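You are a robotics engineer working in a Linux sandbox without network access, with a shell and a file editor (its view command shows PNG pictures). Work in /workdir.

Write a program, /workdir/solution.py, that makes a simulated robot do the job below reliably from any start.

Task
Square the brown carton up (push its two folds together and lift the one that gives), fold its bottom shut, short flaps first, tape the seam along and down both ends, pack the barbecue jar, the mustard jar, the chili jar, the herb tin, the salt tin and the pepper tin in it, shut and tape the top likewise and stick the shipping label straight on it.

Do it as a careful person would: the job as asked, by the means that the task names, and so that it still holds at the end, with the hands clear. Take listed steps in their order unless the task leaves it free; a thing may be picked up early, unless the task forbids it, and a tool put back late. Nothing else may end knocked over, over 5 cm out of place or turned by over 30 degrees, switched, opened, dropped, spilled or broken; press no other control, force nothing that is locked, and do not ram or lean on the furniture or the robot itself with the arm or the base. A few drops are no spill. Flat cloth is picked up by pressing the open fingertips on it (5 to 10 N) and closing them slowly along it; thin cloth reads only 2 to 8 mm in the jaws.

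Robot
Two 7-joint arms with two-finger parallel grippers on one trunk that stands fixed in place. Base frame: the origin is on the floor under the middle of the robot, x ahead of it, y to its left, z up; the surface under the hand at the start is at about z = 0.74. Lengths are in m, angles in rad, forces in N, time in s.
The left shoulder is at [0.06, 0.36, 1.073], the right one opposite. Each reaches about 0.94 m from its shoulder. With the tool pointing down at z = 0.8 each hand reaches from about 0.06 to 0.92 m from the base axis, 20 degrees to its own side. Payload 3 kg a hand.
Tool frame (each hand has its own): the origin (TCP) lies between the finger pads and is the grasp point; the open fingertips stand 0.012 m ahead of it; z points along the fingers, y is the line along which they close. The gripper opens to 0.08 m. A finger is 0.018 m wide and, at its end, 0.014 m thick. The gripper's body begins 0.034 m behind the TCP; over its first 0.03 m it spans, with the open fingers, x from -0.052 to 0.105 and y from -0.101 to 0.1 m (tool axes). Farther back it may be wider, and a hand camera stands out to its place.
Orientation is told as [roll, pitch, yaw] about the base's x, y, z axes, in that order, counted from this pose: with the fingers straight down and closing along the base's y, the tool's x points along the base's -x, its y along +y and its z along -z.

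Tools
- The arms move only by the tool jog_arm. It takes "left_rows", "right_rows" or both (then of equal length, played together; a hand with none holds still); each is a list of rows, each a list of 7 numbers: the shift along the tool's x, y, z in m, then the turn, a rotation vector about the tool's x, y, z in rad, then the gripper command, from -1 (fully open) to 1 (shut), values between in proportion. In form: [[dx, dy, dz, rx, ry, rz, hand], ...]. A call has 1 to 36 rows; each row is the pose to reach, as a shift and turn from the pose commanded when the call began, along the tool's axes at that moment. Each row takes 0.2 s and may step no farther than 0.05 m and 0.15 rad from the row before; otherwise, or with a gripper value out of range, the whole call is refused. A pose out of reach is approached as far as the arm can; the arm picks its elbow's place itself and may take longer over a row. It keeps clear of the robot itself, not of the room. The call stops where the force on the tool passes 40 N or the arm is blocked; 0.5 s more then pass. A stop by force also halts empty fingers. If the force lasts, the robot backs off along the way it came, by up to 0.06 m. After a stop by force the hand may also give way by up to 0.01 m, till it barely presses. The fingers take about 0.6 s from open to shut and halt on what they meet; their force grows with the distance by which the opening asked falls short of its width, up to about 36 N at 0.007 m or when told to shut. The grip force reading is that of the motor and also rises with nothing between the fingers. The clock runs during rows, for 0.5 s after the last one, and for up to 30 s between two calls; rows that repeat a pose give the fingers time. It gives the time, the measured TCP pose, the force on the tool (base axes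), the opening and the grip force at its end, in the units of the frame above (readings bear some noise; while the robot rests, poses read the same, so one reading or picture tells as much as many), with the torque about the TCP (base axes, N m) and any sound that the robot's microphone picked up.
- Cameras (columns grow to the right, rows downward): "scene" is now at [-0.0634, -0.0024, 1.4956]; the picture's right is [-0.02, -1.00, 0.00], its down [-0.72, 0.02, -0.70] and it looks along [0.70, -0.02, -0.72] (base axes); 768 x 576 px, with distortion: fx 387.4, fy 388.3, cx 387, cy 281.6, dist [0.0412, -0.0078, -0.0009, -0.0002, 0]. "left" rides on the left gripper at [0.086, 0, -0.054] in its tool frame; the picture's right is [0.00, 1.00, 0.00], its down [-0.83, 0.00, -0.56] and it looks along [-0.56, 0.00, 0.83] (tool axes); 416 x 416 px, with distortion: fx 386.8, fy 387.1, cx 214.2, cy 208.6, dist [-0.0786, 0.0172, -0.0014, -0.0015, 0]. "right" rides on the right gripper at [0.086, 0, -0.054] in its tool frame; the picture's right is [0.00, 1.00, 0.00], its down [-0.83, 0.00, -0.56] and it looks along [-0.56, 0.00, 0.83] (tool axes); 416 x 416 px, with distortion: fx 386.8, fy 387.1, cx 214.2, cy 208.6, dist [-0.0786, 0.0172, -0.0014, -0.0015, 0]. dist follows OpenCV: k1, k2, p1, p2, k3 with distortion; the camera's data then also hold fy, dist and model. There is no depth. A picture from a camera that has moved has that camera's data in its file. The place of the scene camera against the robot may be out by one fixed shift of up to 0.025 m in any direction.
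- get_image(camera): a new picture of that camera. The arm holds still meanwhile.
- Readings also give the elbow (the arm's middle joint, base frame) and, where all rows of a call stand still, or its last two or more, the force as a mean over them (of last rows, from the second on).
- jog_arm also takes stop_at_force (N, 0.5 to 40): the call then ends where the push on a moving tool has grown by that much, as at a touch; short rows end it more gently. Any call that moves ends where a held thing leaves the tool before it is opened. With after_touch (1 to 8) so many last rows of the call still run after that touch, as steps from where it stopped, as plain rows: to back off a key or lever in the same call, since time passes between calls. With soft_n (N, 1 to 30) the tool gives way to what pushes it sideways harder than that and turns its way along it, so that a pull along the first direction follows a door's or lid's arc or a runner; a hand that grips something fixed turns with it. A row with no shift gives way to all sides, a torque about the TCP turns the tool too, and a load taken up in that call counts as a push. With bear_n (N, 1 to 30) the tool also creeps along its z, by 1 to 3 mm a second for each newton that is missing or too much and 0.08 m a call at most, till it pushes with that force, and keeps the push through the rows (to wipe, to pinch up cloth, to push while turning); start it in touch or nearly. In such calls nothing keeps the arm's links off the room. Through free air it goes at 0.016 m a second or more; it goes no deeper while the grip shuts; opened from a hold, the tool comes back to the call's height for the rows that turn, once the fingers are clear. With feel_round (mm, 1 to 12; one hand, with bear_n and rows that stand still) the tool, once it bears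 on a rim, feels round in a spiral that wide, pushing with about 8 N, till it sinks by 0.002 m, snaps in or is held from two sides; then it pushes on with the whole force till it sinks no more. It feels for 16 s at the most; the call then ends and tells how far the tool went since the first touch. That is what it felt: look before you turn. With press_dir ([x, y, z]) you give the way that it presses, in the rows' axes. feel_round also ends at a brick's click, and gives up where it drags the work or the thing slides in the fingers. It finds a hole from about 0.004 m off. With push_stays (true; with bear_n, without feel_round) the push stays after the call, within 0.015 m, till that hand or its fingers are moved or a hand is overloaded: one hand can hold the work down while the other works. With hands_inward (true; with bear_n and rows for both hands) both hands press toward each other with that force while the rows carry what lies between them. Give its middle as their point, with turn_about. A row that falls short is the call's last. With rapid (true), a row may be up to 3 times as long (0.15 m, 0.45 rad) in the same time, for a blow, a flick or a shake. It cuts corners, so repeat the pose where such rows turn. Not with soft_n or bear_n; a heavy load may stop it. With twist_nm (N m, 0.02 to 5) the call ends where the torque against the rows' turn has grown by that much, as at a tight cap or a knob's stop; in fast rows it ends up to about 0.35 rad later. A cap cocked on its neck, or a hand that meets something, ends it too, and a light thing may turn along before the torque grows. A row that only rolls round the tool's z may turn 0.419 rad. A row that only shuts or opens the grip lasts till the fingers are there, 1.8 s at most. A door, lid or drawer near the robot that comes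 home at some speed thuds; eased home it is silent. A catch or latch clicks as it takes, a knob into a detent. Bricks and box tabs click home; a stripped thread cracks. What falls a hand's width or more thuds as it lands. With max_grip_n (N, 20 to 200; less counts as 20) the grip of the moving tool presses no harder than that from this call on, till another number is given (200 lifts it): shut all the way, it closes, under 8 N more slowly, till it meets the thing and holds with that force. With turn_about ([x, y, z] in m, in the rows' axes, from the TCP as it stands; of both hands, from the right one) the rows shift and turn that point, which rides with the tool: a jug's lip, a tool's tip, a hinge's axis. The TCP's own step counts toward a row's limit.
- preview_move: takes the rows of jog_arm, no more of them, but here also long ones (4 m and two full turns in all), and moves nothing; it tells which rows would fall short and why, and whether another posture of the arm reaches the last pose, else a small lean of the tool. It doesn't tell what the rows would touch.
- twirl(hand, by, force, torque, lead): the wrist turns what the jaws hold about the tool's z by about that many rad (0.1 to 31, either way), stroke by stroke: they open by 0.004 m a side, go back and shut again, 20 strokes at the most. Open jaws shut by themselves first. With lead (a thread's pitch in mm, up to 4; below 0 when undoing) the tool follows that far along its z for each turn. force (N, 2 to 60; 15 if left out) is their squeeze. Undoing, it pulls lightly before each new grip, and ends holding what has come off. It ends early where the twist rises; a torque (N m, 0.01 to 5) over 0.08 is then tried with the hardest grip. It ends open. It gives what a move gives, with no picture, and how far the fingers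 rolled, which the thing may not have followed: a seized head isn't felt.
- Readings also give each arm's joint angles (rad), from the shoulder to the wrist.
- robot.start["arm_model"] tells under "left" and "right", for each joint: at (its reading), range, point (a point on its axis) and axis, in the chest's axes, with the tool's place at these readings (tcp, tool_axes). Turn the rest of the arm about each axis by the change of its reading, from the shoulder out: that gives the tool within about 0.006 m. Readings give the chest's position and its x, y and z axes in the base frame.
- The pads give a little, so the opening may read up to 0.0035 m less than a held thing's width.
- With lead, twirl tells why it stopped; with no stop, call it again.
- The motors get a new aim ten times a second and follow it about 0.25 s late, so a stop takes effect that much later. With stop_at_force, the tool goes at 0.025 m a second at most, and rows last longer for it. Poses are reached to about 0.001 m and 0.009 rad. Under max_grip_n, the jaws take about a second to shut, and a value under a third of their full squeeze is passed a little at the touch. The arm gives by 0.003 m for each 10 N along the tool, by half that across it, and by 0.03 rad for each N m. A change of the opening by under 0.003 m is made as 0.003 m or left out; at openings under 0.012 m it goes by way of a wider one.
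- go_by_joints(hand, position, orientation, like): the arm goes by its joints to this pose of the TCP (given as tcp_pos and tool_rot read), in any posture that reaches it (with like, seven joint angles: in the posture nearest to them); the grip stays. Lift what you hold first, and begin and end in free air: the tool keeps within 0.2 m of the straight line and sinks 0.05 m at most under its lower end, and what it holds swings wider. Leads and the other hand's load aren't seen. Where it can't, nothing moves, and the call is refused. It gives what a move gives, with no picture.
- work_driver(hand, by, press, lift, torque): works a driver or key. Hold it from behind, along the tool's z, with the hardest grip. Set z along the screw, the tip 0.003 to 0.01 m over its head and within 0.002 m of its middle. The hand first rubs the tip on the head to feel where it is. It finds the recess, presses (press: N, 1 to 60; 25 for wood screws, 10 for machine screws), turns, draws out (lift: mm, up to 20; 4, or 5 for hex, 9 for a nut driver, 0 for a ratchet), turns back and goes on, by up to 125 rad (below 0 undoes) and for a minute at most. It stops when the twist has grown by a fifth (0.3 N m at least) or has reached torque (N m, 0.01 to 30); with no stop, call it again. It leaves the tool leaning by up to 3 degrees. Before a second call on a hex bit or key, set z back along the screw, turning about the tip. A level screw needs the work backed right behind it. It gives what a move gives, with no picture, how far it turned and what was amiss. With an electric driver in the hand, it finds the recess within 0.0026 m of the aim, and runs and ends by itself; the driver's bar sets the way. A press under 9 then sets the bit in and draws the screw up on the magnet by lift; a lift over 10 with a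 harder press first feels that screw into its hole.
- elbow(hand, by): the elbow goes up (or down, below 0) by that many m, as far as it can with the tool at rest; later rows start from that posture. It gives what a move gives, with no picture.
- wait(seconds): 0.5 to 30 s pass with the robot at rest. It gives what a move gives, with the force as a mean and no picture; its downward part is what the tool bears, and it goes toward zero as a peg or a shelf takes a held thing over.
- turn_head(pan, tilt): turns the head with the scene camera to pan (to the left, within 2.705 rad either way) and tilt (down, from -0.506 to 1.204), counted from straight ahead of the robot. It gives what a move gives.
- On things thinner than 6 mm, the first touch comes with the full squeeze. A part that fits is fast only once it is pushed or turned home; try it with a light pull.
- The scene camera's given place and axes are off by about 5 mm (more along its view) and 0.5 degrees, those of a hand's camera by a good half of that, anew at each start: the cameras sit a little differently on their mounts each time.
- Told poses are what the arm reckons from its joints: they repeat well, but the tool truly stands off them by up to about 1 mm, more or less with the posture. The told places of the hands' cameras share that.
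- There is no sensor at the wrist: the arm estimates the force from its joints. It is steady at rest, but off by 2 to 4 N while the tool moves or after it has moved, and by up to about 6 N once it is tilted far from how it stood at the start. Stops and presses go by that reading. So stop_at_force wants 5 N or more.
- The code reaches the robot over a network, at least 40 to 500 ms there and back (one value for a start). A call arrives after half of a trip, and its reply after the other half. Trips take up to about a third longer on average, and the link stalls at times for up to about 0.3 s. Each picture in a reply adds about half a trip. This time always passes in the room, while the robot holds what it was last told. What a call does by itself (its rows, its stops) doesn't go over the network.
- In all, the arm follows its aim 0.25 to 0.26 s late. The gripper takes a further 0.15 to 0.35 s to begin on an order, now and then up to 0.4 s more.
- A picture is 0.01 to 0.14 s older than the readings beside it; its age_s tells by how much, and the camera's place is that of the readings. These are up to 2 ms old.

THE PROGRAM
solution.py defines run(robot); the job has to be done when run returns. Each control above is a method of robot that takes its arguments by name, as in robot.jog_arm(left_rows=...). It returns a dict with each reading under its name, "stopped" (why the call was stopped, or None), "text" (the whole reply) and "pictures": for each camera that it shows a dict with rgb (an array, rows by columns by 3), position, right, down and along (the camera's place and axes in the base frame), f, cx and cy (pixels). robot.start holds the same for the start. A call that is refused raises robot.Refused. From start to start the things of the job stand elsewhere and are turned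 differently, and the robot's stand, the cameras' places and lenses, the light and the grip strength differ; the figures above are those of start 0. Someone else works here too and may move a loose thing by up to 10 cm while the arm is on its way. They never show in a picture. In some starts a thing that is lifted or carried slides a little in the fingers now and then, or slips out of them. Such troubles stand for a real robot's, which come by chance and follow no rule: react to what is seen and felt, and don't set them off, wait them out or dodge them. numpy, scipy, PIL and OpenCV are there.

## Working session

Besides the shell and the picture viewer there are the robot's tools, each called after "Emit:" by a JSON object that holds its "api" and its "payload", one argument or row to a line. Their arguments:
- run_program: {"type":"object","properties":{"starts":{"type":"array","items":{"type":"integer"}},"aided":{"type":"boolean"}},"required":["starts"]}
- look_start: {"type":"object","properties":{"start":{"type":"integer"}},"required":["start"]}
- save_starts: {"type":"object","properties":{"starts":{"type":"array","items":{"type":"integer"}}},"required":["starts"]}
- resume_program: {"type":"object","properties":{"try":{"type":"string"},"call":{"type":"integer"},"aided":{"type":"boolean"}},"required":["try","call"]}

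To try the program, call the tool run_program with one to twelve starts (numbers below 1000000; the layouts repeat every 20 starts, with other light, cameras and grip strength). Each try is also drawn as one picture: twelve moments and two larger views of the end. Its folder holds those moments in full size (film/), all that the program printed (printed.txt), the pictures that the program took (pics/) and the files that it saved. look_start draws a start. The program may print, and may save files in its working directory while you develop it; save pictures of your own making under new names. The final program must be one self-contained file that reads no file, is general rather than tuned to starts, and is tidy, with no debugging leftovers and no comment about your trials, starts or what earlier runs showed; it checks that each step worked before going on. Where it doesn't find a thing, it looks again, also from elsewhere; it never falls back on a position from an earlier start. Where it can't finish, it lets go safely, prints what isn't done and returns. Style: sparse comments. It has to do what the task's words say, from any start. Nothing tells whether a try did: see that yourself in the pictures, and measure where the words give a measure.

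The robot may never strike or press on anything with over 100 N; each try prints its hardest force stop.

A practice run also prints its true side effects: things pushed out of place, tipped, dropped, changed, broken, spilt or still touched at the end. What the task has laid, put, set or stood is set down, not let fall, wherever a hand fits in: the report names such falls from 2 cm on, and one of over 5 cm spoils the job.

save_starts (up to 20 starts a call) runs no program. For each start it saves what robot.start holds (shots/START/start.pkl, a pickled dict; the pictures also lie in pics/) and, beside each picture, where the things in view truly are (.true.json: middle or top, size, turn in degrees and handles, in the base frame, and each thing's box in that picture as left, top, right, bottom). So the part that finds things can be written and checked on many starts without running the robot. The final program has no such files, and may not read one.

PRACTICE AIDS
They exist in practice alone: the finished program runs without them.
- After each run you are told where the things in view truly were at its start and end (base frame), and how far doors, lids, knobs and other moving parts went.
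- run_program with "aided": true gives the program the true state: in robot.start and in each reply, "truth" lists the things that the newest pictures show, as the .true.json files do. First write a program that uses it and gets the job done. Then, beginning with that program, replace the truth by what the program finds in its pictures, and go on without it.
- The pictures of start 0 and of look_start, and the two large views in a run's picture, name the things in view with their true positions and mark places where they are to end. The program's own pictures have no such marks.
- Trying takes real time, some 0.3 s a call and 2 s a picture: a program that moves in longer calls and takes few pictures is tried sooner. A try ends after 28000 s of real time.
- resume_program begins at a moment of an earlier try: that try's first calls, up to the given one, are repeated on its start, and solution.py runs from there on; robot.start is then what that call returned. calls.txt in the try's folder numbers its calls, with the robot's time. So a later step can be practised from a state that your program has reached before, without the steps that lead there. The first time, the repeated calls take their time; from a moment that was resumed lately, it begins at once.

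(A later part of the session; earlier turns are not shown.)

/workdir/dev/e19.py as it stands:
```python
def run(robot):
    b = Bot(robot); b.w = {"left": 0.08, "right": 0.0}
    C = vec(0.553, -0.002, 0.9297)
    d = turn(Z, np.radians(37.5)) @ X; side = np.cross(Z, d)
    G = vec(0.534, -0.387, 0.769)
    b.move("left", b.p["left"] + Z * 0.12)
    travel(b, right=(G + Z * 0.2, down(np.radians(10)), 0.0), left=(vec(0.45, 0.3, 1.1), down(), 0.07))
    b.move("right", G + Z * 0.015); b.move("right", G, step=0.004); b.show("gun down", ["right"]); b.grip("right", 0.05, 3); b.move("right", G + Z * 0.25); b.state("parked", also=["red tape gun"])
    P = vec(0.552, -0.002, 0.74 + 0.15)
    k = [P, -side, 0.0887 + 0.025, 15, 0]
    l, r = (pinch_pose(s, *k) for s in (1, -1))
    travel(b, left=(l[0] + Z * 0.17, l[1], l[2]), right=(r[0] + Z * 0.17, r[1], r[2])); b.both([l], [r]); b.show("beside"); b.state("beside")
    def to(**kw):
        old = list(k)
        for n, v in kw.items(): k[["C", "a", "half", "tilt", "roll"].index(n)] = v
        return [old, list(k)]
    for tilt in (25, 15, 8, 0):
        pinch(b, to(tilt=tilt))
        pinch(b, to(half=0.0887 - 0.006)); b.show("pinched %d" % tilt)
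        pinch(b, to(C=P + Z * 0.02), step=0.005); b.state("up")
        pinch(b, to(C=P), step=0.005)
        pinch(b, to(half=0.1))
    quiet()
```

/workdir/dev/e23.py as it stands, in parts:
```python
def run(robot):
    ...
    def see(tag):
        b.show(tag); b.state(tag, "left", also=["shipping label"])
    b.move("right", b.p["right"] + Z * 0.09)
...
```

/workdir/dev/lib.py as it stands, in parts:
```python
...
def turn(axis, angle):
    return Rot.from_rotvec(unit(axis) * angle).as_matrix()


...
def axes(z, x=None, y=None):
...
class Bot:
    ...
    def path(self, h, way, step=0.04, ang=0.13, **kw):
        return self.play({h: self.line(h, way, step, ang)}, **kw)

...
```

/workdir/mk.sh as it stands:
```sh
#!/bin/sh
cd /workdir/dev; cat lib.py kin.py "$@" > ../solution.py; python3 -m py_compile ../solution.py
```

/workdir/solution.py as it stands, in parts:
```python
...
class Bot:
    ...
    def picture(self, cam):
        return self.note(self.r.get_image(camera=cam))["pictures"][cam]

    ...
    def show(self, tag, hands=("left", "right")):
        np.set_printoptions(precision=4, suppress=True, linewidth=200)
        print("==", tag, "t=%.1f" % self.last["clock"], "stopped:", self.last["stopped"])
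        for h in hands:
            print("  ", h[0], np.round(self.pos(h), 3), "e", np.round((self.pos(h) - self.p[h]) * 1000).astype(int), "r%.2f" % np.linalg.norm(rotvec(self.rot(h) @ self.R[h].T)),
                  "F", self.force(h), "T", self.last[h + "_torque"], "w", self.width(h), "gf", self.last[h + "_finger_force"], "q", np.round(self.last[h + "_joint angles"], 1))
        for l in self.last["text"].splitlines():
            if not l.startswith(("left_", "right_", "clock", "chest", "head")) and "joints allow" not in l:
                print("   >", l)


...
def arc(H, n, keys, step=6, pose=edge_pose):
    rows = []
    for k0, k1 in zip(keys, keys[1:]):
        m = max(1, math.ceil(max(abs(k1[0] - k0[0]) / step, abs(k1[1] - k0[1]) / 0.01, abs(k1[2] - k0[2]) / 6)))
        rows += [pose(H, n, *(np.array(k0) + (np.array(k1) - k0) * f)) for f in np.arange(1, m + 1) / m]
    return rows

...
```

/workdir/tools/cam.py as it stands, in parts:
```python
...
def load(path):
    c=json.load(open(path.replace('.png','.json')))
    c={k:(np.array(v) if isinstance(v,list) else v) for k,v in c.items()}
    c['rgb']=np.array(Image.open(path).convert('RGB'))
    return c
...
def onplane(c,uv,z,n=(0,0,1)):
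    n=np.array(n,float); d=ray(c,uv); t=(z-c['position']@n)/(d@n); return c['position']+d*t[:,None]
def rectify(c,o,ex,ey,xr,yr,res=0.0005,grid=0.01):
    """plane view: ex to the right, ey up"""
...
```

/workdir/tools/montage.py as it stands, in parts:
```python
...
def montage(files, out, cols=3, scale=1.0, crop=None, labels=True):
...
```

View /workdir/v/a.png

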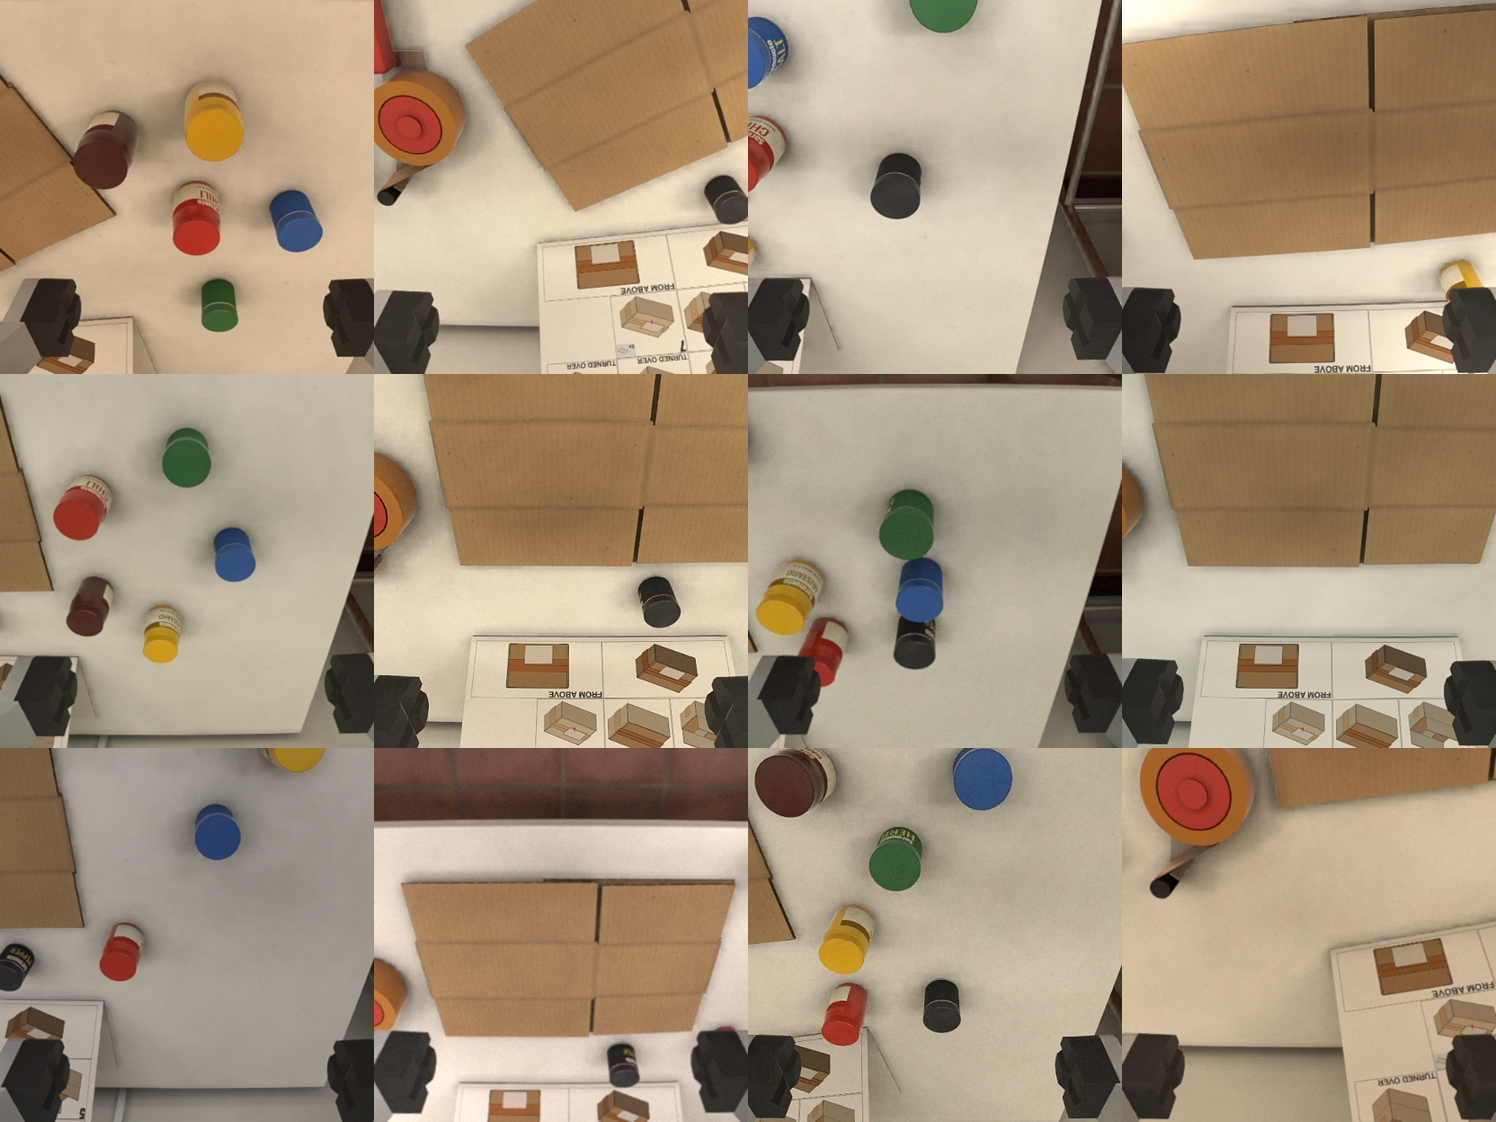

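```bash
cd /workdir && cat > /tmp/f.py <<'E'
import sys,glob; sys.path.insert(0,'tools')
from cam import *; from montage import montage
exec(open('dev/lib.py').read())
d = turn(Z, np.radians(37.5)) @ X; side = np.cross(Z, d)
ims=[]
for f,p,pitch in (('345',(0.543,-0.06,0.976),52),('353',(0.497,-0.096,1.006),60)):
    c=load('runs/036_start4/pics/%s_left.png'%f)
    R=axes(d*np.cos(np.radians(pitch))-Z*np.sin(np.radians(pitch)),x=side)
    ims.append(rectify(c,np.array(p)+side*0.009,R[:,1],-R[:,2],(-0.07,0.11),(-0.03,0.09),res=0.00025))
montage(ims,'v/a.png',2,1)
E
python3 /tmp/f.py
```

```text
(no output)
```

View /workdir/v/a.png

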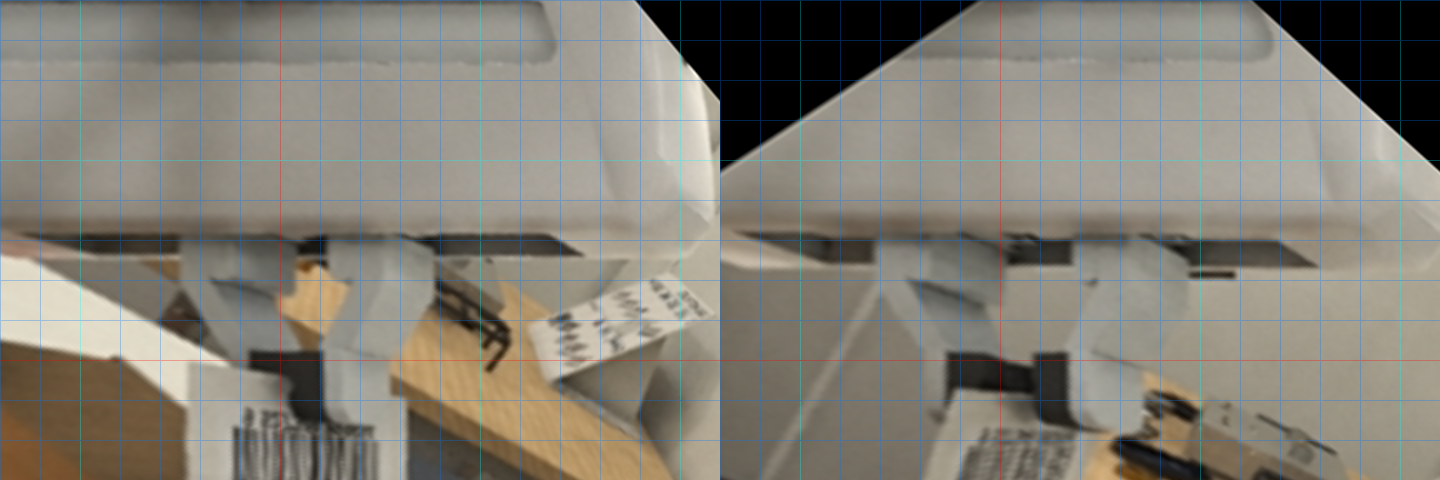

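```bash
cd /workdir && grep -h -B3 "heard" runs/03[0-3]*/printed.txt | cut -c1-150 | grep -v "^   [lr] " ; python3 - <<'E'
import sys,glob; sys.path.insert(0,'tools')
from cam import *; from montage import montage
ims=[]
for s in (11,9):
    im=Image.open(glob.glob('shots/%d/pics/*scene.png'%s)[0]).convert('RGB'); ims.append(im)
montage(ims,'v/a.png',2,1)
E
```

```text
   > right hand out of reach, approached as far as the arm can: row 21 (row 21: the arm is stretched; short by 0.005 m and 0.017 rad)
   > heard: rip
--
   > right hand out of reach, approached as far as the arm can: row 7 (row 7: the arm is stretched; short by 0.005 m and 0.0 rad)
   > heard: rip
--
== top t=528.6 stopped: None
   > heard: rip, rip
--
== side t=537.5 stopped: stopped in row 5 (left hand): the force on the tool passed its limit at 46 N (the readings are from after the stop); the comm
   > heard: rip
--
== mid t=541.0 stopped: None
   > heard: rip, rip
--
== end t=545.7 stopped: None
   > heard: rip, rip, rip
--
   > stops so far: 5, the hardest at 46 N
== cut 52 t=561.6 stopped: None
   > heard: snap
```

View /workdir/v/a.png

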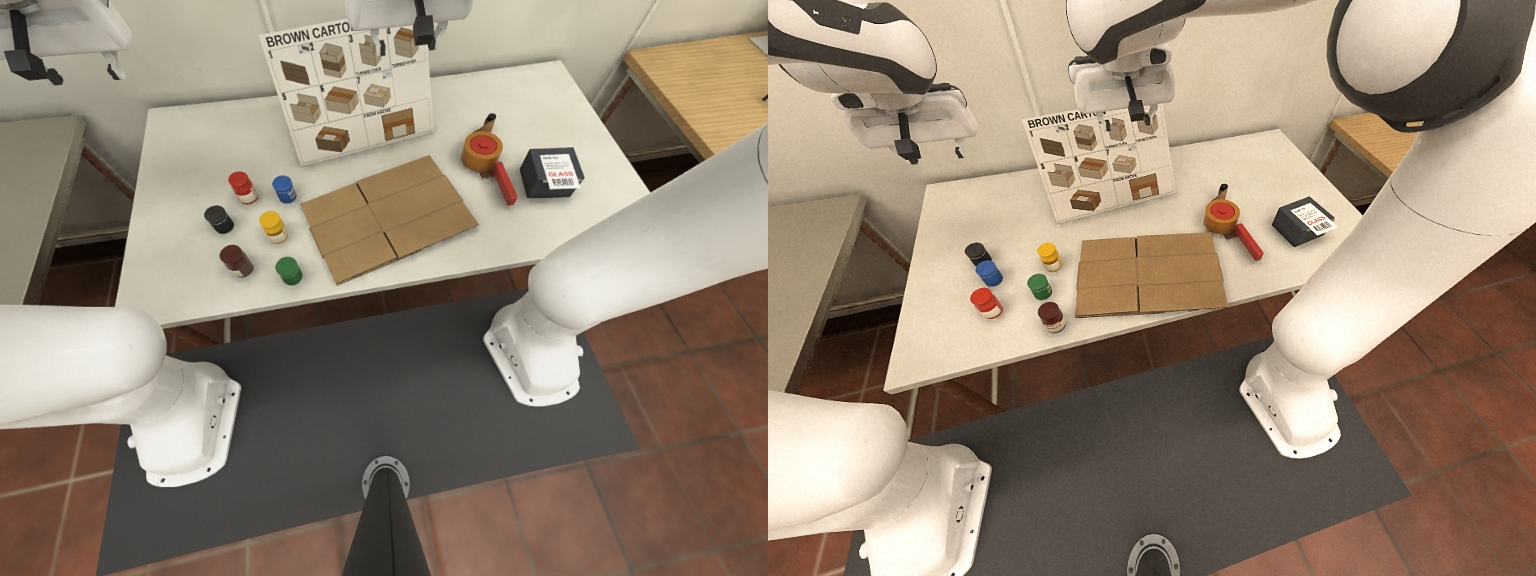

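```bash
cd /workdir && python3 - <<'E'
import sys,glob; sys.path.insert(0,'tools')
from cam import *
for s,bl,br,tl in ((11,(299,166),(437,133),(259,34)),(9,(1053-768,223),(1174-768,197),(1022-768,119))):
    c=load(glob.glob('shots/%d/pics/*scene.png'%s)[0])
    B=onplane(c,[bl,br],0.74); e=B[1]-B[0]; e/=np.linalg.norm(e)
    T=onplane(c,[tl],B[0]@e,e)[0]
    print(s,B.round(3),T.round(3),c['position'])
E
```

```text
11 [[ 0.677  0.106  0.74 ]
 [ 0.734 -0.335  0.74 ]] [1.047 0.153 0.9  ] [-0.0915 -0.014   1.467 ]
9 [[ 0.745  0.098  0.74 ]
 [ 0.761 -0.331  0.74 ]] [0.946 0.105 0.981] [-0.0786 -0.024   1.4804]
```

```bash
cd /workdir && grep -h -A1 "== press\|== touch\|== up\|== top\|== hold\|== shut\|== at 80" runs/02[7-9]*/printed.txt runs/030*/printed.txt | cut -c1-130 | head -40; python3 - <<'E'
import json,glob,numpy as np
tot=0
for s in range(20):
    T={}
    for f in glob.glob('/workdir/shots/%d/pics/*.true.json'%s):
        d=json.load(open(f))
        for t in (d if isinstance(d,list) else d.get('things',d)): T[t['name']]=t
    i=T['brown carton inside']; y=np.radians(i['yaw']); u=np.array([np.cos(y),np.sin(y)]); v=np.array([-u[1],u[0]])
    L=np.array(i['top'][:2])+0.045*v-0.12*u; M=L+0.205*u
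    C=np.array([np.clip(M[0]+0.02,0.46,0.57),np.clip(M[1],-0.06,0.03)]); psi=np.radians(28-(C[0]-0.52)*140-(C[1]+0.03)*70)
    d=np.array([np.cos(psi),np.sin(psi)]); sd=np.array([-d[1],d[0]])
    Ls=np.array([C[0],M[1]+0.04+0.205]); out=[]
    for n,t in T.items():
        if not n.endswith(('jar','tin')): continue
        p=np.array(t['centre'][:2]); q=p-Ls; r=p-C; w=''
        if (q[1]<0.10 and abs(q[0])<0.17): w+='a'
        if (q[1]<0.175 and abs(q[0])<0.07) and 'jar' in n: w+='A'
        if np.linalg.norm(r)<0.275: w+='b'
        if abs(r@d)<0.07 and r@sd<0.34 and 'jar' in n: w+='c'
        if w: out.append(n[:4]+':'+w)
    tot+=len(out); print(s,C.round(2),round(np.degrees(psi)),out)
print(tot/20)
E
```

```text
== hold t=102.1 stopped: None
   l [0.523 0.038 0.932] e [0 0 1] r0.01 F [ 0.9  0.2 -0.5] T [-0.17, 0.09, 0.04] w 0.0801 gf 0.0 q [-0.2  0.3  0.8  2.3 -0.2  0.5
--
== at 80 t=113.4 stopped: None
   l [0.523 0.039 0.932] e [-1  1  0] r0.01 F [ 0.8  0.1 -0.6] T [-0.13, 0.01, -0.02] w 0.0801 gf 0.1 q [-0.2  0.3  0.8  2.3 -0.2 
--
== hold t=446.9 stopped: None
   l [0.524 0.038 0.932] e [0 0 1] r0.00 F [2.2 1.2 5.7] T [-0.03, 0.35, 0.05] w 0.0801 gf 0.3 q [-0.5  0.4  1.1  2.3 -0.5  0.6 -0
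--
== at 80 t=458.0 stopped: None
   l [0.523 0.038 0.932] e [-1  0  0] r0.01 F [0.1 3.3 4.7] T [-0.03, 0.33, 0.05] w 0.0798 gf 0.1 q [-0.5  0.4  1.1  2.3 -0.5  0.6
--
== shut t=467.1 stopped: None
   l [0.523 0.037 0.943] e [1 0 3] r0.01 F [-2.9  3.9  9.7] T [-0.13, 0.02, 0.02] w 0.0 gf 26.6 q [-0.4  0.4  0.9  2.6 -0.3 -0.4 -
--
== press t=509.0 stopped: None
   l [ 0.501 -0.035  0.941] e [1 1 3] r0.01 F [ 1.8 -0.4  8.6] T [-0.08, 0.14, 0.08] w 0.0489 gf 0.1 q [ 0.5  0.3  0.3  2.  -0.1  
--
== touch t=519.3 stopped: out of reach
   l [ 0.5   -0.035  0.941] e [0 1 3] r0.00 F [-0.5 -1.2  7.5] T [-0.04, 0.23, -0.03] w 0.0492 gf 0.1 q [ 0.5  0.3  0.3  2.  -0.1 
--
== up t=521.5 stopped: out of reach
   l [ 0.5   -0.036  0.941] e [0 1 3] r0.00 F [-0.7 -1.5  7.3] T [-0.08, 0.25, 0.0] w 0.0492 gf 0.1 q [ 0.5  0.3  0.3  2.  -0.1  0
--
== top t=528.6 stopped: None
   l [ 0.5   -0.036  0.94 ] e [0 0 3] r0.00 F [-0.9 -0.6  6.9] T [-0.09, 0.31, -0.02] w 0.0495 gf 0.0 q [ 0.5  0.3  0.3  2.  -0.1 
0 [0.57 0.01] 18 ['barb:ac', 'chil:aA', 'pepp:ab']
1 [ 0.57 -0.05] 22 ['barb:abc', 'must:b', 'chil:aAb', 'salt:a']
2 [0.56 0.03] 19 ['barb:a', 'chil:aAc', 'pepp:ab']
3 [0.57 0.03] 17 ['barb:ac', 'must:aA', 'chil:a']
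4 [ 0.57 -0.05] 22 ['must:b', 'chil:b', 'herb:a']
5 [ 0.5  -0.06] 32 ['must:A', 'chil:ab', 'herb:a', 'salt:a']
6 [ 0.57 -0.06] 23 ['must:aAb', 'salt:a']
7 [ 0.57 -0.05] 22 ['barb:abc', 'pepp:b']
8 [ 0.49 -0.06] 34 ['chil:b', 'herb:a', 'salt:ab']
9 [ 0.46 -0.06] 38 ['barb:abc', 'must:ab', 'herb:ab']
10 [0.57 0.  ] 19 ['must:aA', 'chil:a', 'herb:a']
11 [ 0.46 -0.06] 38 ['must:aAb', 'herb:ab', 'salt:ab']
12 [ 0.51 -0.06] 32 ['barb:abc', 'must:aAb']
13 [ 0.56 -0.05] 24 ['barb:a', 'must:aA', 'salt:a', 'pepp:ab']
14 [ 0.57 -0.06] 23 ['barb:ac', 'must:A', 'chil:ab']
15 [0.48 0.03] 30 ['barb:ac', 'must:A', 'chil:a', 'pepp:b']
16 [ 0.57 -0.06] 23 ['chil:A', 'herb:a', 'pepp:ab']
17 [ 0.48 -0.01] 32 ['chil:a', 'pepp:ab']
18 [0.5  0.03] 26 ['barb:aAb', 'must:a', 'chil:ac']
19 [ 0.52 -0.03] 28 ['barb:a', 'must:aA', 'herb:a']
3.0
```

```bash
mkdir -p /workdir/src && cd /workdir/src && cat > 00_base.py <<'E'
"""Erects, tapes, packs, shuts and labels a carton with two arms."""
import math

import cv2
import numpy as np
from scipy.spatial.transform import Rotation, Slerp

HANDS = ("left", "right")
X, Y, Z = np.eye(3)
TOOL_DOWN = np.diag([-1.0, 1.0, -1.0])
OPEN, SHUT = 0.08, 0.0
TIP, PAD = 0.011, 0.009  # TCP to the finger's end; half a finger's width

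TABLE = 0.74
CARD, FLAP, WALL = 0.0037, 0.083, 0.101
HALF_L, HALF_W = 0.12, 0.085  # the carton's inside
FOLD = HALF_L + HALF_W
UPRIGHT, UPTURNED = 0.1074, 0.1897  # height of the shut end that faces up
ITEMS = {"barbecue jar": 0.074, "mustard jar": 0.074, "chili jar": 0.074,
         "herb tin": 0.058, "salt tin": 0.058, "pepper tin": 0.058}
ROLLER, ROLLER_R = np.array([-0.193, -0.034, 0.0]), 0.012  # from the grasp on the gun's handle, in tool axes
GUN_MID = 0.029
LABEL_L, LABEL_W, FEEDER = 0.114, 0.076, 0.075


class Trouble(Exception):
    pass


def vec(*a):
    return np.array(a, float)


def norm(v):
    return float(np.linalg.norm(v))


def unit(v):
    return np.asarray(v, float) / norm(v)


def sin(deg):
    return math.sin(math.radians(deg))


def cos(deg):
    return math.cos(math.radians(deg))


def turn(axis, deg):
    return Rotation.from_rotvec(unit(axis) * math.radians(deg)).as_matrix()


def rotvec(R):
    return Rotation.from_matrix(R).as_rotvec()


def axes(z, x):
    z = unit(z)
    x = unit(x - (x @ z) * z)
    return np.column_stack([x, np.cross(z, x), z])


def down(yaw=0.0):
    return turn(Z, yaw) @ TOOL_DOWN


def blend(keys, steps):
    """Tuples between the keys, no farther apart than steps; the first key is left out."""
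    out = []
    for a, b in zip(keys, keys[1:]):
        a, b = np.array(a, float), np.array(b, float)
        n = max(1, math.ceil(np.max(np.abs(b - a) / steps) - 1e-6))
        out += [a + (b - a) * k / n for k in range(1, n + 1)]
    return out


class Place:
    """A frame over the table: d ahead along the heading (degrees), side to its left, z from the height top."""

    def __init__(self, x, y, heading=0.0, top=0.0):
        self.x, self.y, self.heading, self.top = float(x), float(y), float(heading), top
        self.d, self.side = vec(cos(heading), sin(heading), 0), vec(-sin(heading), cos(heading), 0)

    def at(self, s=0.0, l=0.0, z=0.0):
        return vec(self.x, self.y, TABLE + self.top + z) + s * self.d + l * self.side

    def local(self, p):
        q = np.asarray(p, float)[..., :2] - (self.x, self.y)
        return q @ self.d[:2], q @ self.side[:2]

    def key(self):
        return self.x, self.y, self.heading

    def gap(self, other):
        return math.hypot(self.x - other.x, self.y - other.y)
E
cat > 10_bot.py <<'E'


class Arm:
    """Kinematics of one arm, in the base frame."""

    def __init__(self, start, hand):
        m = start["arm_model"][hand]
        chest, C = np.array(start["chest position"]), np.array(start["chest axes"]).T
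        self.at, self.range = np.array(m["at"]), np.array(m["range"])
        self.point = np.array(m["point"]) @ C.T + chest
        self.axis = np.array([unit(C @ a) for a in m["axis"]])
        self.tcp = C @ m["tcp"] + chest
        self.tool = Rotation.from_matrix(C @ np.array(m["tool_axes"]).T).as_matrix()
        self.cross = [np.cross(np.eye(3), a) for a in self.axis]

    def chain(self, q):
        R, t, points, lines = np.eye(3), np.zeros(3), [], []
        for p, a, K, d in zip(self.point, self.axis, self.cross, q - self.at):
            points.append(R @ p + t)
            lines.append(R @ a)
            S = np.eye(3) + math.sin(d) * K + (1 - math.cos(d)) * K @ K
            R, t = R @ S, R @ (p - S @ p) + t
        return R @ self.tcp + t, R @ self.tool, np.array(points), np.array(lines)

    def solve(self, p, R, q, rounds=40):
        q = np.array(q, float)
        lo, hi = self.range.T + [[0.03], [-0.03]]
        for _ in range(rounds):
            pc, Rc, points, lines = self.chain(q)
            e = np.r_[p - pc, 0.3 * rotvec(R @ Rc.T)]
            if norm(e) < 3e-4:
                break
            J = np.vstack([np.cross(lines, pc - points).T, 0.3 * lines.T])
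            W = np.clip(np.minimum(q - lo, hi - q) / 0.4, 0.02, 1)
            dq = W * (J.T @ np.linalg.solve((J * W) @ J.T + 1e-4 * np.eye(6), e))
            q = np.clip(q + dq * min(1, 0.3 / np.abs(dq).max()), lo, hi)
        return q, norm(e)

    def margin(self, q):
        return np.min(np.minimum(q - self.range[:, 0], self.range[:, 1] - q))

    def plain(self, q):
        """The same tool pose with the elbow brought upright."""
        p, R = self.chain(q)[:2]
        for _ in range(8):
            q = self.solve(p, R, q + vec(0.4, 0, -0.4, 0, 0, 0, 0) * q[2], 15)[0]
        return q

    def posture(self, p, R):
        """The plain, elbow-up posture for a pose."""
        def cost(q, e):
            return 100 * e + abs(q[2]) + 0.3 * abs(q[4]) + 3 * max(0, 0.4 - self.margin(q))
        seeds = ((0, 0), (0, -2.2), (0, 1.6), (1.2, 0.6), (1.2, -1.8), (-1.2, 0.6), (-1.2, -1.8))
        return min((self.solve(p, R, [0.1, 0.2, 0, 2.1, q5, 1.1, q7]) for q5, q7 in seeds), key=lambda r: cost(*r))[0]


class Bot:
    """Moves the hands through base-frame poses (position, axes, opening); a missing part stays as it is."""

    def __init__(self, robot):
        self.robot, self.last = robot, robot.start
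        self.arm = {h: Arm(robot.start, h) for h in HANDS}
        self.p, self.R, self.w = {}, {}, {h: self.width(h) for h in HANDS}
        self.sounds = ""
        self.sync(*HANDS)

    def call(self, name, **kw):
        reply = getattr(self.robot, name)(**kw)
        if "left_tcp_pos" in reply:
            self.last = reply
        self.sounds += "".join(line for line in reply["text"].splitlines() if "heard" in line)
        return reply

    def heard(self, sound):
        found, self.sounds = sound in self.sounds, ""
        return found

    def pos(self, h):
        return np.array(self.last[h + "_tcp_pos"], float)

    def rot(self, h):
        return Rotation.from_euler("xyz", self.last[h + "_tool_rot"]).as_matrix() @ TOOL_DOWN

    def joints(self, h):
        return np.array(self.last[h + "_joint angles"], float)

    def force(self, h):
        return np.array(self.last[h + "_contact_force"], float)

    def width(self, h):
        return self.last[h + "_grip_width"]

    def sync(self, *hands):
        for h in hands:
            self.p[h], self.R[h] = self.pos(h), self.rot(h)

    def wait(self, seconds):
        self.call("wait", seconds=seconds)

    def play(self, paths, may_stop=False, **kw):
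        """Runs one pose a row; tells whether the move was stopped."""
        n = max(map(len, paths.values()))
        paths = {h: list(path) + [path[-1]] * (n - len(path)) for h, path in paths.items()}
        for i in range(0, n, 36):
            rows = {h + "_rows": [[*(self.R[h].T @ (p - self.p[h])).tolist(), *rotvec(self.R[h].T @ R).tolist(),
                                   float(np.clip(1 - 2 * w / OPEN, -1, 1))] for p, R, w in path[i:i + 36]]
                    for h, path in paths.items()}
            reply = self.call("jog_arm", **rows, **kw)
            for h, path in paths.items():
                self.p[h], self.R[h], self.w[h] = path[i:i + 36][-1]
            if reply["stopped"] or "out of reach" in reply["text"]:
                self.sync(*paths)
                if not may_stop:
                    raise Trouble("a move fell short (%s)" % (reply["stopped"] or "out of reach"))
                return True
        return False

    def line(self, h, way, step, angle):
        p0, R0, w0 = self.p[h], self.R[h], self.w[h]
        rows = []
        for pose in way if isinstance(way, list) else [way]:
            pose = pose if isinstance(pose, tuple) else (pose,)
            p, R, w = (new if new is not None else old for new, old in zip(pose + (None, None), (p0, R0, w0)))
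            rv = rotvec(R0.T @ R)
            n = max(1, math.ceil(norm(p - p0) / step), math.ceil(norm(rv) / angle))
            rows += [(p0 + (p - p0) * k / n, R0 @ Rotation.from_rotvec(rv * k / n).as_matrix(), w) for k in range(1, n + 1)]
            p0, R0, w0 = p, R, w
        return rows

    def go(self, left=None, right=None, step=0.04, angle=0.13, **kw):
        """Straight lines to a pose or through a list of poses."""
        ways = {h: way for h, way in zip(HANDS, (left, right)) if way is not None}
        return self.play({h: self.line(h, way, step, angle) for h, way in ways.items()}, **kw)

    def shift(self, left=None, right=None, **kw):
        return self.go(*(None if by is None else self.p[h] + by for h, by in zip(HANDS, (left, right))), **kw)

    def grip(self, left=None, right=None, **kw):
        return self.go(*(None if w is None else [(None, None, w)] * 2 for w in (left, right)), **kw)

    def rise(self, z, hands=HANDS):
        low = {h: np.r_[self.p[h][:2], z] for h in hands if self.p[h][2] < z - 0.005}
        if low:
            self.go(**low)

    def swing(self, h, p, R, w=None):
        """Rows on a straight line, turning the way the joints would."""
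        arm = self.arm[h]
        q0, q1 = arm.plain(self.joints(h)), arm.posture(p, R)
        f = np.linspace(0, 1, 9)
        Rs = [self.R[h]] + [arm.chain(q0 + (q1 - q0) * s)[1] for s in f[1:-1]] + [R]
        stride = norm(p - self.p[h]) / 8 / 0.045
        cost = np.r_[0, np.cumsum([max(stride, norm(rotvec(a.T @ b)) / 0.14, 1e-3) for a, b in zip(Rs, Rs[1:])])]
        t = np.minimum(np.linspace(0, cost[-1], math.ceil(cost[-1]) + 1)[1:], cost[-1])
        turns = Slerp(cost, Rotation.from_matrix(Rs))(t).as_matrix()
        return [(self.p[h] + (p - self.p[h]) * s, Rk, self.w[h] if w is None else w)
                for s, Rk in zip(np.interp(t, cost, f), turns)]

    def travel(self, left=None, right=None):
        """Through free air to a pose that may be turned a long way."""
        goals = {h: goal for h, goal in zip(HANDS, (left, right)) if goal is not None}
        self.play({h: self.swing(h, *goal) for h, goal in goals.items()})
        self.sync(*goals)

    def bear(self, h, force, stays=False):
        """Presses straight down from a touch."""
        self.play({h: [(self.p[h], self.R[h], self.w[h])] * 4}, bear_n=force,
                  press_dir=(self.R[h].T @ -Z).tolist(), push_stays=stays)
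        self.sync(h)
E
cat > 20_poses.py <<'E'


def raised(pose, by):
    return (pose[0] + Z * by, *pose[1:])


def moved(pose, by):
    return (pose[0] + by, *pose[1:])


def fingers(tips, inward, lean, w=SHUT):
    """Fingers down, the camera outward, the hand leaning outward; tips is the middle of their ends."""
    R = axes(inward * sin(lean) - Z * cos(lean), -inward)
    return tips - R[:, 2] * TIP, R, w


def on_flap(hinge, inward, deg, r, lean, inside=False):
    """Shut fingers r from the hinge of a flap that is folded deg inward."""
    along, outer = Z * cos(deg) + inward * sin(deg), Z * sin(deg) - inward * cos(deg)
    R = fingers(hinge, inward, lean)[1]
    corner = PAD * abs(R[:, 0] @ outer)
    if inside:
        tips = hinge + r * along - outer * corner
    elif deg >= -lean:
        tips = hinge + r * along + outer * (CARD + corner)
    else:  # the flap's edge rides on the fingers' side
        tips = hinge + FLAP * along + outer * CARD + R[:, 0] * PAD + R[:, 2] * (FLAP - r)
    return fingers(tips, inward, lean)


def hinges(box, kind):
    """Hinge and inward direction of the left hand's flap and of the right hand's."""
    if kind == "long":
        return [(box.at(0, s * HALF_W, -CARD), -s * box.side) for s in (1, -1)]
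    return [(box.at(s * HALF_L, 0, -0.0072), -s * box.d) for s in (1, -1)]


def flap_arc(hinge, keys, inside=False):
    return [on_flap(*hinge, *k, inside) for k in [keys[0]] + blend(keys, (6, 0.01, 6))]


def squaring(flat, deg, press=0.0):
    """Both hands while the flat carton's walls stand at deg: the left one backs the fold that stays down."""
    u = -flat.side
    wall, out = u * cos(deg) + Z * sin(deg), u * sin(deg) - Z * cos(deg)
    squeeze = np.interp(deg, [2, 6, 12, 25, 40, 80], [0.015, 0.015, 0.008, 0.004, 0.002, 0.0])
    fold = flat.at(0, FOLD - np.interp(deg, [2, 70], [0, 0.11]), CARD)

    lean = np.interp(deg, [42, 72], [0, 27])
    p, R, _ = fingers(fold + Z * (0.02 * sin(lean) - 0.0017), u, lean)
    p = p + R[:, 0] * PAD
    overlap = max((p + R @ corner - fold) @ out + CARD for corner in (vec(-PAD, 0, TIP), vec(-0.052, 0, -0.045)))
    left = p + u * (squeeze - (overlap / sin(deg) if deg > 50 else CARD * sin(deg))), R, 0.05

    lean = np.interp(deg, [20, 95], [8.6, 49])
    off = CARD * max(sin(lean), sin(deg - lean)) + 0.007 * max(0, sin(deg - lean - 90))
    p, R, _ = fingers(fold + u * (2 * HALF_L - squeeze) + wall * (2 * HALF_W - press), -u, -lean)
    return left, (p + R[:, 0] * (PAD + off) + R[:, 2] * 0.006, R, 0.05)


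def pinching(middle, across, half, roll, tilt, w):
    """Level hands with their fingertips on opposite walls; across points from the left one to the right one."""
    poses = []
    for z in (across, -across):
        lift = turn(np.cross(Z, z), tilt)
        R = lift @ turn(across, roll) @ axes(z, Z)
        edge = PAD * abs(cos(roll)) + (w / 2 + PAD) * abs(sin(roll))
        poses.append((middle - z * (half + edge * sin(tilt)) - R[:, 2] * TIP, R, w))
    return poses


def gun_pose(box, roller, s, z, rise, force=0.0, facing=0.0):
    """The gun with its roller at (s, z) over the seam, its handle rise degrees above the way back.

    With force it is aimed so much deeper as the arms give, into a face whose normal is facing degrees from up."""
    R = axes(box.side, Z * sin(rise) - box.d * cos(rise))
    normal = Z * cos(facing) + box.d * sin(facing)
    give = 0.00045 + 0.0005 * abs(sin(facing)) + 0.03 * norm(np.cross(R @ roller, normal)) ** 2
    return box.at(s, 0, z) - R @ roller - normal * force * give, R, SHUT
E
```

```text
(no output)
```

```bash
cd /workdir && wc -l src/* && tail -30 src/20_poses.py && ls runs | tail -3 && cat runs/039_start4/calls.txt | head -5
```

```text
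   96 src/00_base.py
  169 src/10_bot.py
   79 src/20_poses.py
  344 total
    p, R, _ = fingers(fold + Z * (0.02 * sin(lean) - 0.0017), u, lean)
    p = p + R[:, 0] * PAD
    overlap = max((p + R @ corner - fold) @ out + CARD for corner in (vec(-PAD, 0, TIP), vec(-0.052, 0, -0.045)))
    left = p + u * (squeeze - (overlap / sin(deg) if deg > 50 else CARD * sin(deg))), R, 0.05

    lean = np.interp(deg, [20, 95], [8.6, 49])
    off = CARD * max(sin(lean), sin(deg - lean)) + 0.007 * max(0, sin(deg - lean - 90))
    p, R, _ = fingers(fold + u * (2 * HALF_L - squeeze) + wall * (2 * HALF_W - press), -u, -lean)
    return left, (p + R[:, 0] * (PAD + off) + R[:, 2] * 0.006, R, 0.05)


def pinching(middle, across, half, roll, tilt, w):
    """Level hands with their fingertips on opposite walls; across points from the left one to the right one."""
    poses = []
    for z in (across, -across):
        lift = turn(np.cross(Z, z), tilt)
        R = lift @ turn(across, roll) @ axes(z, Z)
        edge = PAD * abs(cos(roll)) + (w / 2 + PAD) * abs(sin(roll))
        poses.append((middle - z * (half + edge * sin(tilt)) - R[:, 2] * TIP, R, w))
    return poses


def gun_pose(box, roller, s, z, rise, force=0.0, facing=0.0):
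    """The gun with its roller at (s, z) over the seam, its handle rise degrees above the way back.

    With force it is aimed so much deeper as the arms give, into a face whose normal is facing degrees from up."""
    R = axes(box.side, Z * sin(rise) - box.d * cos(rise))
    normal = Z * cos(facing) + box.d * sin(facing)
    give = 0.00045 + 0.0005 * abs(sin(facing)) + 0.03 * norm(np.cross(R @ roller, normal)) ** 2
    return box.at(s, 0, z) - R @ roller - normal * force * give, R, SHUT
037_start4
038_start4
039_start4
1 1.8 s jog_arm
2 2.1 s preview_move
3 2.2 s preview_move
4 2.3 s preview_move
5 2.4 s preview_move
```

```bash
cd /workdir/src && python3 - <<'E'
s=open('20_poses.py').read()
a=s.index('def pinching'); b=s.index('def gun_pose')
s=s[:a]+'''def pinching(middle, across, half, roll, tilt, w):
    """Level hands with their fingertips on opposite walls, wrists raised; across points from left to right."""
    poses = []
    for z in (across, -across):
        R = turn(across, roll) @ axes(z, Z) @ turn(Y, -tilt * cos(roll))
        poses.append((middle - z * (half + PAD * abs(sin(tilt * cos(roll)))) - R[:, 2] * TIP, R, w))
    return poses


'''+s[b:]
s+='''

def slot(name):
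    """Jars stand in a row on the right, tins on the left; the middle ones come last."""
    k = list(ITEMS).index(name)
    return (-0.073, 0.073, 0.0)[k % 3], (-0.044, 0.030)[k // 3]


def packing(box, name, depth):
    """The hand sets an item down; at the ends it rolls inward to clear the wall, and the item rights itself."""
    s, l = slot(name)
    roll = np.sign(s) * (8 if "jar" in name else 12)
    up = Z * cos(roll) - box.d * sin(roll)
    foot = box.at(s, l, (0.0072 if s else CARD) - box.top) + Z * 0.025 * abs(sin(roll))
    return foot + up * (ITEMS[name] - depth), axes(-up, -np.sign(l) * box.side)


def label_pose(p, heading, pitch, w):
    ahead = vec(cos(heading), sin(heading), 0)
    return p, axes(ahead * cos(pitch) - Z * sin(pitch), np.cross(Z, ahead)), w
'''
open('20_poses.py','w').write(s)
E
cat > 40_job.py <<'E'


class Job:
    GRASP_DEPTH = 0.005
    HOVER = TABLE + 0.22

    def __init__(self, robot):
        self.bot = Bot(robot)
        self.eyes = Eyes(self.bot)
        self.items, self.packed = {}, []
        self.flat = self.site = self.box = self.gun = self.label = self.flaps = None

    def steps(self):
        return [("find the things", self.find_things),
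                ("clear the work place", self.clear_site),
                ("square the carton up", self.square),
                ("stand the carton on its head", self.stand_up),
                ("fold the bottom shut", self.shut_bottom),
                ("tape the bottom", self.tape),
                ("turn the carton upright", self.flip),
                ("open the top flaps", self.open_top),
                *(("pack the " + name, lambda name=name: self.pack(name)) for name in ITEMS),
                ("fold the top shut", self.shut_top),
                ("tape the top", self.tape),
                ("stick the label on", self.stick_label)]

    # Finding things

    def park(self):
        self.bot.rise(1.06)
        self.bot.travel((vec(0.3, 0.5, 1.13), down(), OPEN / 2), (vec(0.3, -0.5, 1.13), down(), OPEN / 2))

    def survey(self):
        self.park()
        return self.eyes.survey()

    def find_things(self):
        seen = self.survey()
        self.items, self.flat, self.gun, self.label = seen.items, seen.flat, seen.gun, seen.label
        self.find_flat()
        x = float(np.clip(seen.near_edge + 0.22, 0.46, 0.57))
        y = float(np.clip(self.flat.y, np.interp(x, [0.46, 0.51, 0.53, 0.57], [-0.02, -0.06, -0.06, -0.03]), 0.03))
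        self.site = Place(x, y, 28 - (x - 0.52) * 140 - (y + 0.03) * 70)

    def find_flat(self):
        flat = self.flat
        self.bot.rise(1.0)
        self.bot.travel(*((vec(flat.x - 0.15, flat.y + s * 0.14, 1.07), down(), OPEN / 2) for s in (1, -1)))
        self.flat = self.eyes.flat(flat)

    def over(self, box, lateral=0.165, up=0.216):
        return [(box.at(0, s * lateral, up), axes(-Z, s * box.side), SHUT) for s in (1, -1)]

    def find_box(self, flaps):
        self.bot.rise(self.box.at(z=FLAP + 0.035)[2])
        self.bot.travel(*(pose[:2] + (OPEN,) for pose in self.over(self.box)))
        self.box, self.flaps = self.eyes.box(self.box, flaps)

    # Jars and tins

    def drag_path(self):
        """The flat carton goes clear of the gun first, then straight and level with the work place."""
        y = max(self.flat.y, self.gun.at(0.089, 0.03)[1] + 0.054 + FOLD + 0.07)
        keys = [self.flat.key(), (self.flat.x, y, self.flat.heading), (self.site.x, y, 0)]
        return [self.flat] + [Place(*k) for k in blend(keys, (0.012, 0.012, 3))]

    def in_the_way(self, p, spare=0.0):
        """Whether an item at p (or at each of them) would be hit by the carton or by a hand that works on it."""
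        s, l = self.site.local(p)
        hit = (np.hypot(s, l) < 0.275 + spare) | ((abs(s) < 0.07 + spare) & (abs(l) < 0.34 + spare))
        if self.box is None:
            path = self.drag_path()
            for flat in path:
                s, l = flat.local(p)
                hit |= np.hypot(np.maximum(abs(s) - 0.134, 0), np.maximum(abs(l) - FOLD, 0)) < 0.042 + spare
            hit |= (abs(s) < 0.14 + spare) & (abs(l) < FOLD + 0.10 + spare)
            hit |= (abs(s) < 0.06 + spare) & (abs(l) < FOLD + 0.175 + spare)
        return hit

    def others(self, name):
        return np.array([p for n, p in self.items.items() if n != name and n not in self.packed]).reshape(-1, 2)

    def free_spot(self, name):
        spots = np.mgrid[0.2:0.9:0.01, 0.0:0.75:0.01].reshape(2, -1).T
        reach = np.linalg.norm(spots - self.bot.arm["left"].point[1, :2], axis=1)
        spots = spots[(reach > 0.31) & (reach < 0.73) & ~self.in_the_way(spots, 0.012)]
        spots = spots[self.eyes.bare(spots)]
        room = np.linalg.norm(spots[:, None] - self.others(name), axis=2).min(axis=1, initial=1.0)
        if not (room > 0.08).any():
            raise Trouble("no room to set the %s aside" % name)
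        cost = np.linalg.norm(spots - self.items[name], axis=1) + 5 * np.maximum(0.1 - room, 0) + (room <= 0.08)
        return spots[np.argmin(cost)]

    def grasp_yaw(self, name, p, like):
        """The yaw near like at which the fingers miss the other items and the hand misses the carton."""
        def cost(yaw):
            hand = Place(*p, yaw)
            s, l = hand.local(self.others(name))
            room = np.min(np.hypot(np.maximum(abs(s) - 0.011, 0), np.maximum(abs(l) - 0.064, 0)), initial=1.0) - 0.026
            if self.box is not None:
                s, l = self.box.local([hand.at(*q) for q in ((-0.11, 0), (0.052, 0), (0, 0.11), (0, -0.11))])
                room = min(room, np.min(np.maximum(abs(s) - 0.2, abs(l) - 0.17)))
            return abs(yaw - like) + 1e4 * max(0.012 - room, 0)
        return min(range(-90, 121, 10), key=cost)

    def pick(self, name, like=0):
        bot = self.bot
        yaw = self.grasp_yaw(name, self.items[name], like)
        bot.rise(self.HOVER, ["left"])
        bot.travel((np.r_[self.items[name], self.HOVER], down(yaw), 0.076))
        self.items[name] = self.eyes.item(name, self.items[name])
        grasp = np.r_[self.items[name], TABLE + ITEMS[name] - self.GRASP_DEPTH]
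        bot.go((np.r_[grasp[:2], TABLE + 0.1], down(yaw)))
        bot.go(grasp, stop_at_force=10)
        bot.grip(SHUT)
        if not 0.04 < bot.width("left") < 0.06:
            raise Trouble("missed the " + name)
        return yaw

    def set_down(self, p, R):
        """Lowers what the left hand holds till it stands, and lets go."""
        bot = self.bot
        bot.go((p + Z * 0.018, R), step=0.03)
        bot.go(p - Z * 0.003, stop_at_force=6, may_stop=True)
        bot.grip(bot.width("left") + 0.009)
        bot.go([bot.p["left"] - R[:, 2] * 0.03, np.r_[(p - R[:, 2] * 0.03)[:2], self.HOVER]])

    def set_aside(self, name):
        spot = self.free_spot(name)
        yaw = self.grasp_yaw(name, spot, self.pick(name))
        start = self.bot.p["left"]
        way = start[:2] + np.linspace(0, 1, 30)[:, None] * (spot - start[:2])
        crowded = np.linalg.norm(way[:, None] - self.others(name), axis=2).min() < 0.1
        lift = Z * (0.09 if crowded else 0.025)
        end = np.r_[spot, start[2]]
        self.bot.go([start + lift] * 2 + [(end + lift, down(yaw))] * 2, step=0.03)
        self.set_down(end, down(yaw))
        self.items[name] = spot

    def clear_site(self):
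        self.bot.travel(right=(vec(0.35, -0.45, 1.1), down()))
        for name in sorted(self.items, key=lambda n: -self.items[n][1]):
            if self.in_the_way(self.items[name]):
                self.set_aside(name)

    def pack(self, name):
        bot = self.bot
        self.pick(name, -50 if "jar" in name else 90)
        high = TABLE + 0.17 + ITEMS[name]
        bot.rise(high, ["left"])
        self.box, _ = self.eyes.box(self.box, self.flaps, ["right"])
        p, R = packing(self.box, name, self.GRASP_DEPTH)
        bot.travel((np.r_[p[:2], high], R))
        self.set_down(p, R)
        self.eyes.item(name, self.box.at(*slot(name))[:2], 0.006)
        self.packed.append(name)

    # The carton

    def drag(self):
        bot, path = self.bot, self.drag_path()
        if path[0].gap(path[-1]) < 0.01 and abs(path[0].heading) < 4:
            return
        left, right = ([(flat.at(0, s * 0.11, z + 0.009), axes(-Z, s * flat.side), 0.03) for flat in path]
                       for s, z in ((1, 0.0107), (-1, 0.0137)))
        bot.rise(self.HOVER)
        bot.travel(raised(left[0], 0.16), raised(right[0], 0.16))
        bot.go(raised(left[0], 0.012), raised(right[0], 0.012))
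        bot.go([left[0]] * 2 + left, [right[0]] * 2 + right, step=0.006)
        self.flat = path[-1]
        self.find_flat()

    def square(self):
        bot = self.bot
        self.drag()
        flat = self.flat

        def sweep(degrees, press):
            bot.play({"right": [squaring(flat, deg, press)[1] for deg in degrees]})

        left, right = squaring(flat, 2)
        outside = moved(left, flat.side * 0.026), moved(right, -flat.side * 0.026)
        bot.travel(*(raised(pose, 0.16) for pose in outside))
        bot.go(*(raised(pose, 0.02) for pose in outside))
        bot.go(*outside, step=0.01)
        bot.go(left, right, step=0.003)
        rising = [squaring(flat, deg) for deg in np.r_[3.5:14:1.5, 16:107:3]]
        bot.play(dict(zip(HANDS, zip(*rising))))
        bot.go(right=squaring(flat, 107, 0.005)[1], step=0.002)
        p = bot.p["left"]
        bot.go([p + flat.side * 0.03 + Z * 0.02, p + flat.side * 0.07 + Z * 0.1,
                (p + flat.side * 0.22 + Z * 0.24, down(-45))])
        sweep(np.r_[110:134:3], 0.005)
        bot.wait(28)  # the creases need time to take the bend
        sweep(np.r_[131:99:-3], 0.001)
        sweep(np.r_[98:87:-3], -0.004)
        p = bot.p["right"]
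        bot.go(right=[p - flat.side * 0.05 + Z * 0.03, p - flat.side * 0.08 + Z * 0.1], step=0.015)
        self.box = Place(*flat.at(0, FOLD - 0.11 - HALF_L)[:2], flat.heading)

    def carry(self, keys, tilt, w, step=0.02):
        """Both hands' pinch through keys of (x, y, z, heading, half the gap, roll)."""
        rows = [pinching(k[:3], -Place(0, 0, k[3]).side, k[4], k[5], tilt, w)
                for k in blend(keys, (step, step, step, 3, 0.004, 6))]
        self.bot.play(dict(zip(HANDS, zip(*rows))))

    def turn_over(self, start, end, headings, half, rolls, height, w):
        """Pinches the carton at start, rolls it at that height and sets it down with the pinch at end."""
        bot, tilt = self.bot, 12
        wide, tight = half + 0.022, half - 0.007

        def key(p, k, gap, z=None):
            return (*p[:2], p[2] if z is None else z, headings[k], gap, rolls[k])

        beside = pinching(start, -Place(0, 0, headings[0]).side, wide, rolls[0], tilt, w)
        bot.travel(*(raised(pose, 0.2) for pose in beside))
        bot.go(*beside)
        self.carry([key(start, 0, wide), key(start, 0, tight)], tilt, w)
        self.carry([key(start, 0, tight), key(start, 0, tight, start[2] + 0.02), key(start, 0, tight, TABLE + height),
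                    key(end, 1, tight, TABLE + height), key(end, 1, tight, end[2] + 0.012)], tilt, w, 0.012)
        self.carry([key(end, 1, tight, end[2] + 0.012), key(end, 1, tight, end[2] - 0.002)], tilt, w, 0.003)
        self.carry([key(end, 1, tight, end[2] - 0.002), key(end, 1, wide)], tilt, w)
        bot.shift(Z * 0.2, Z * 0.2)

    def stand_up(self):
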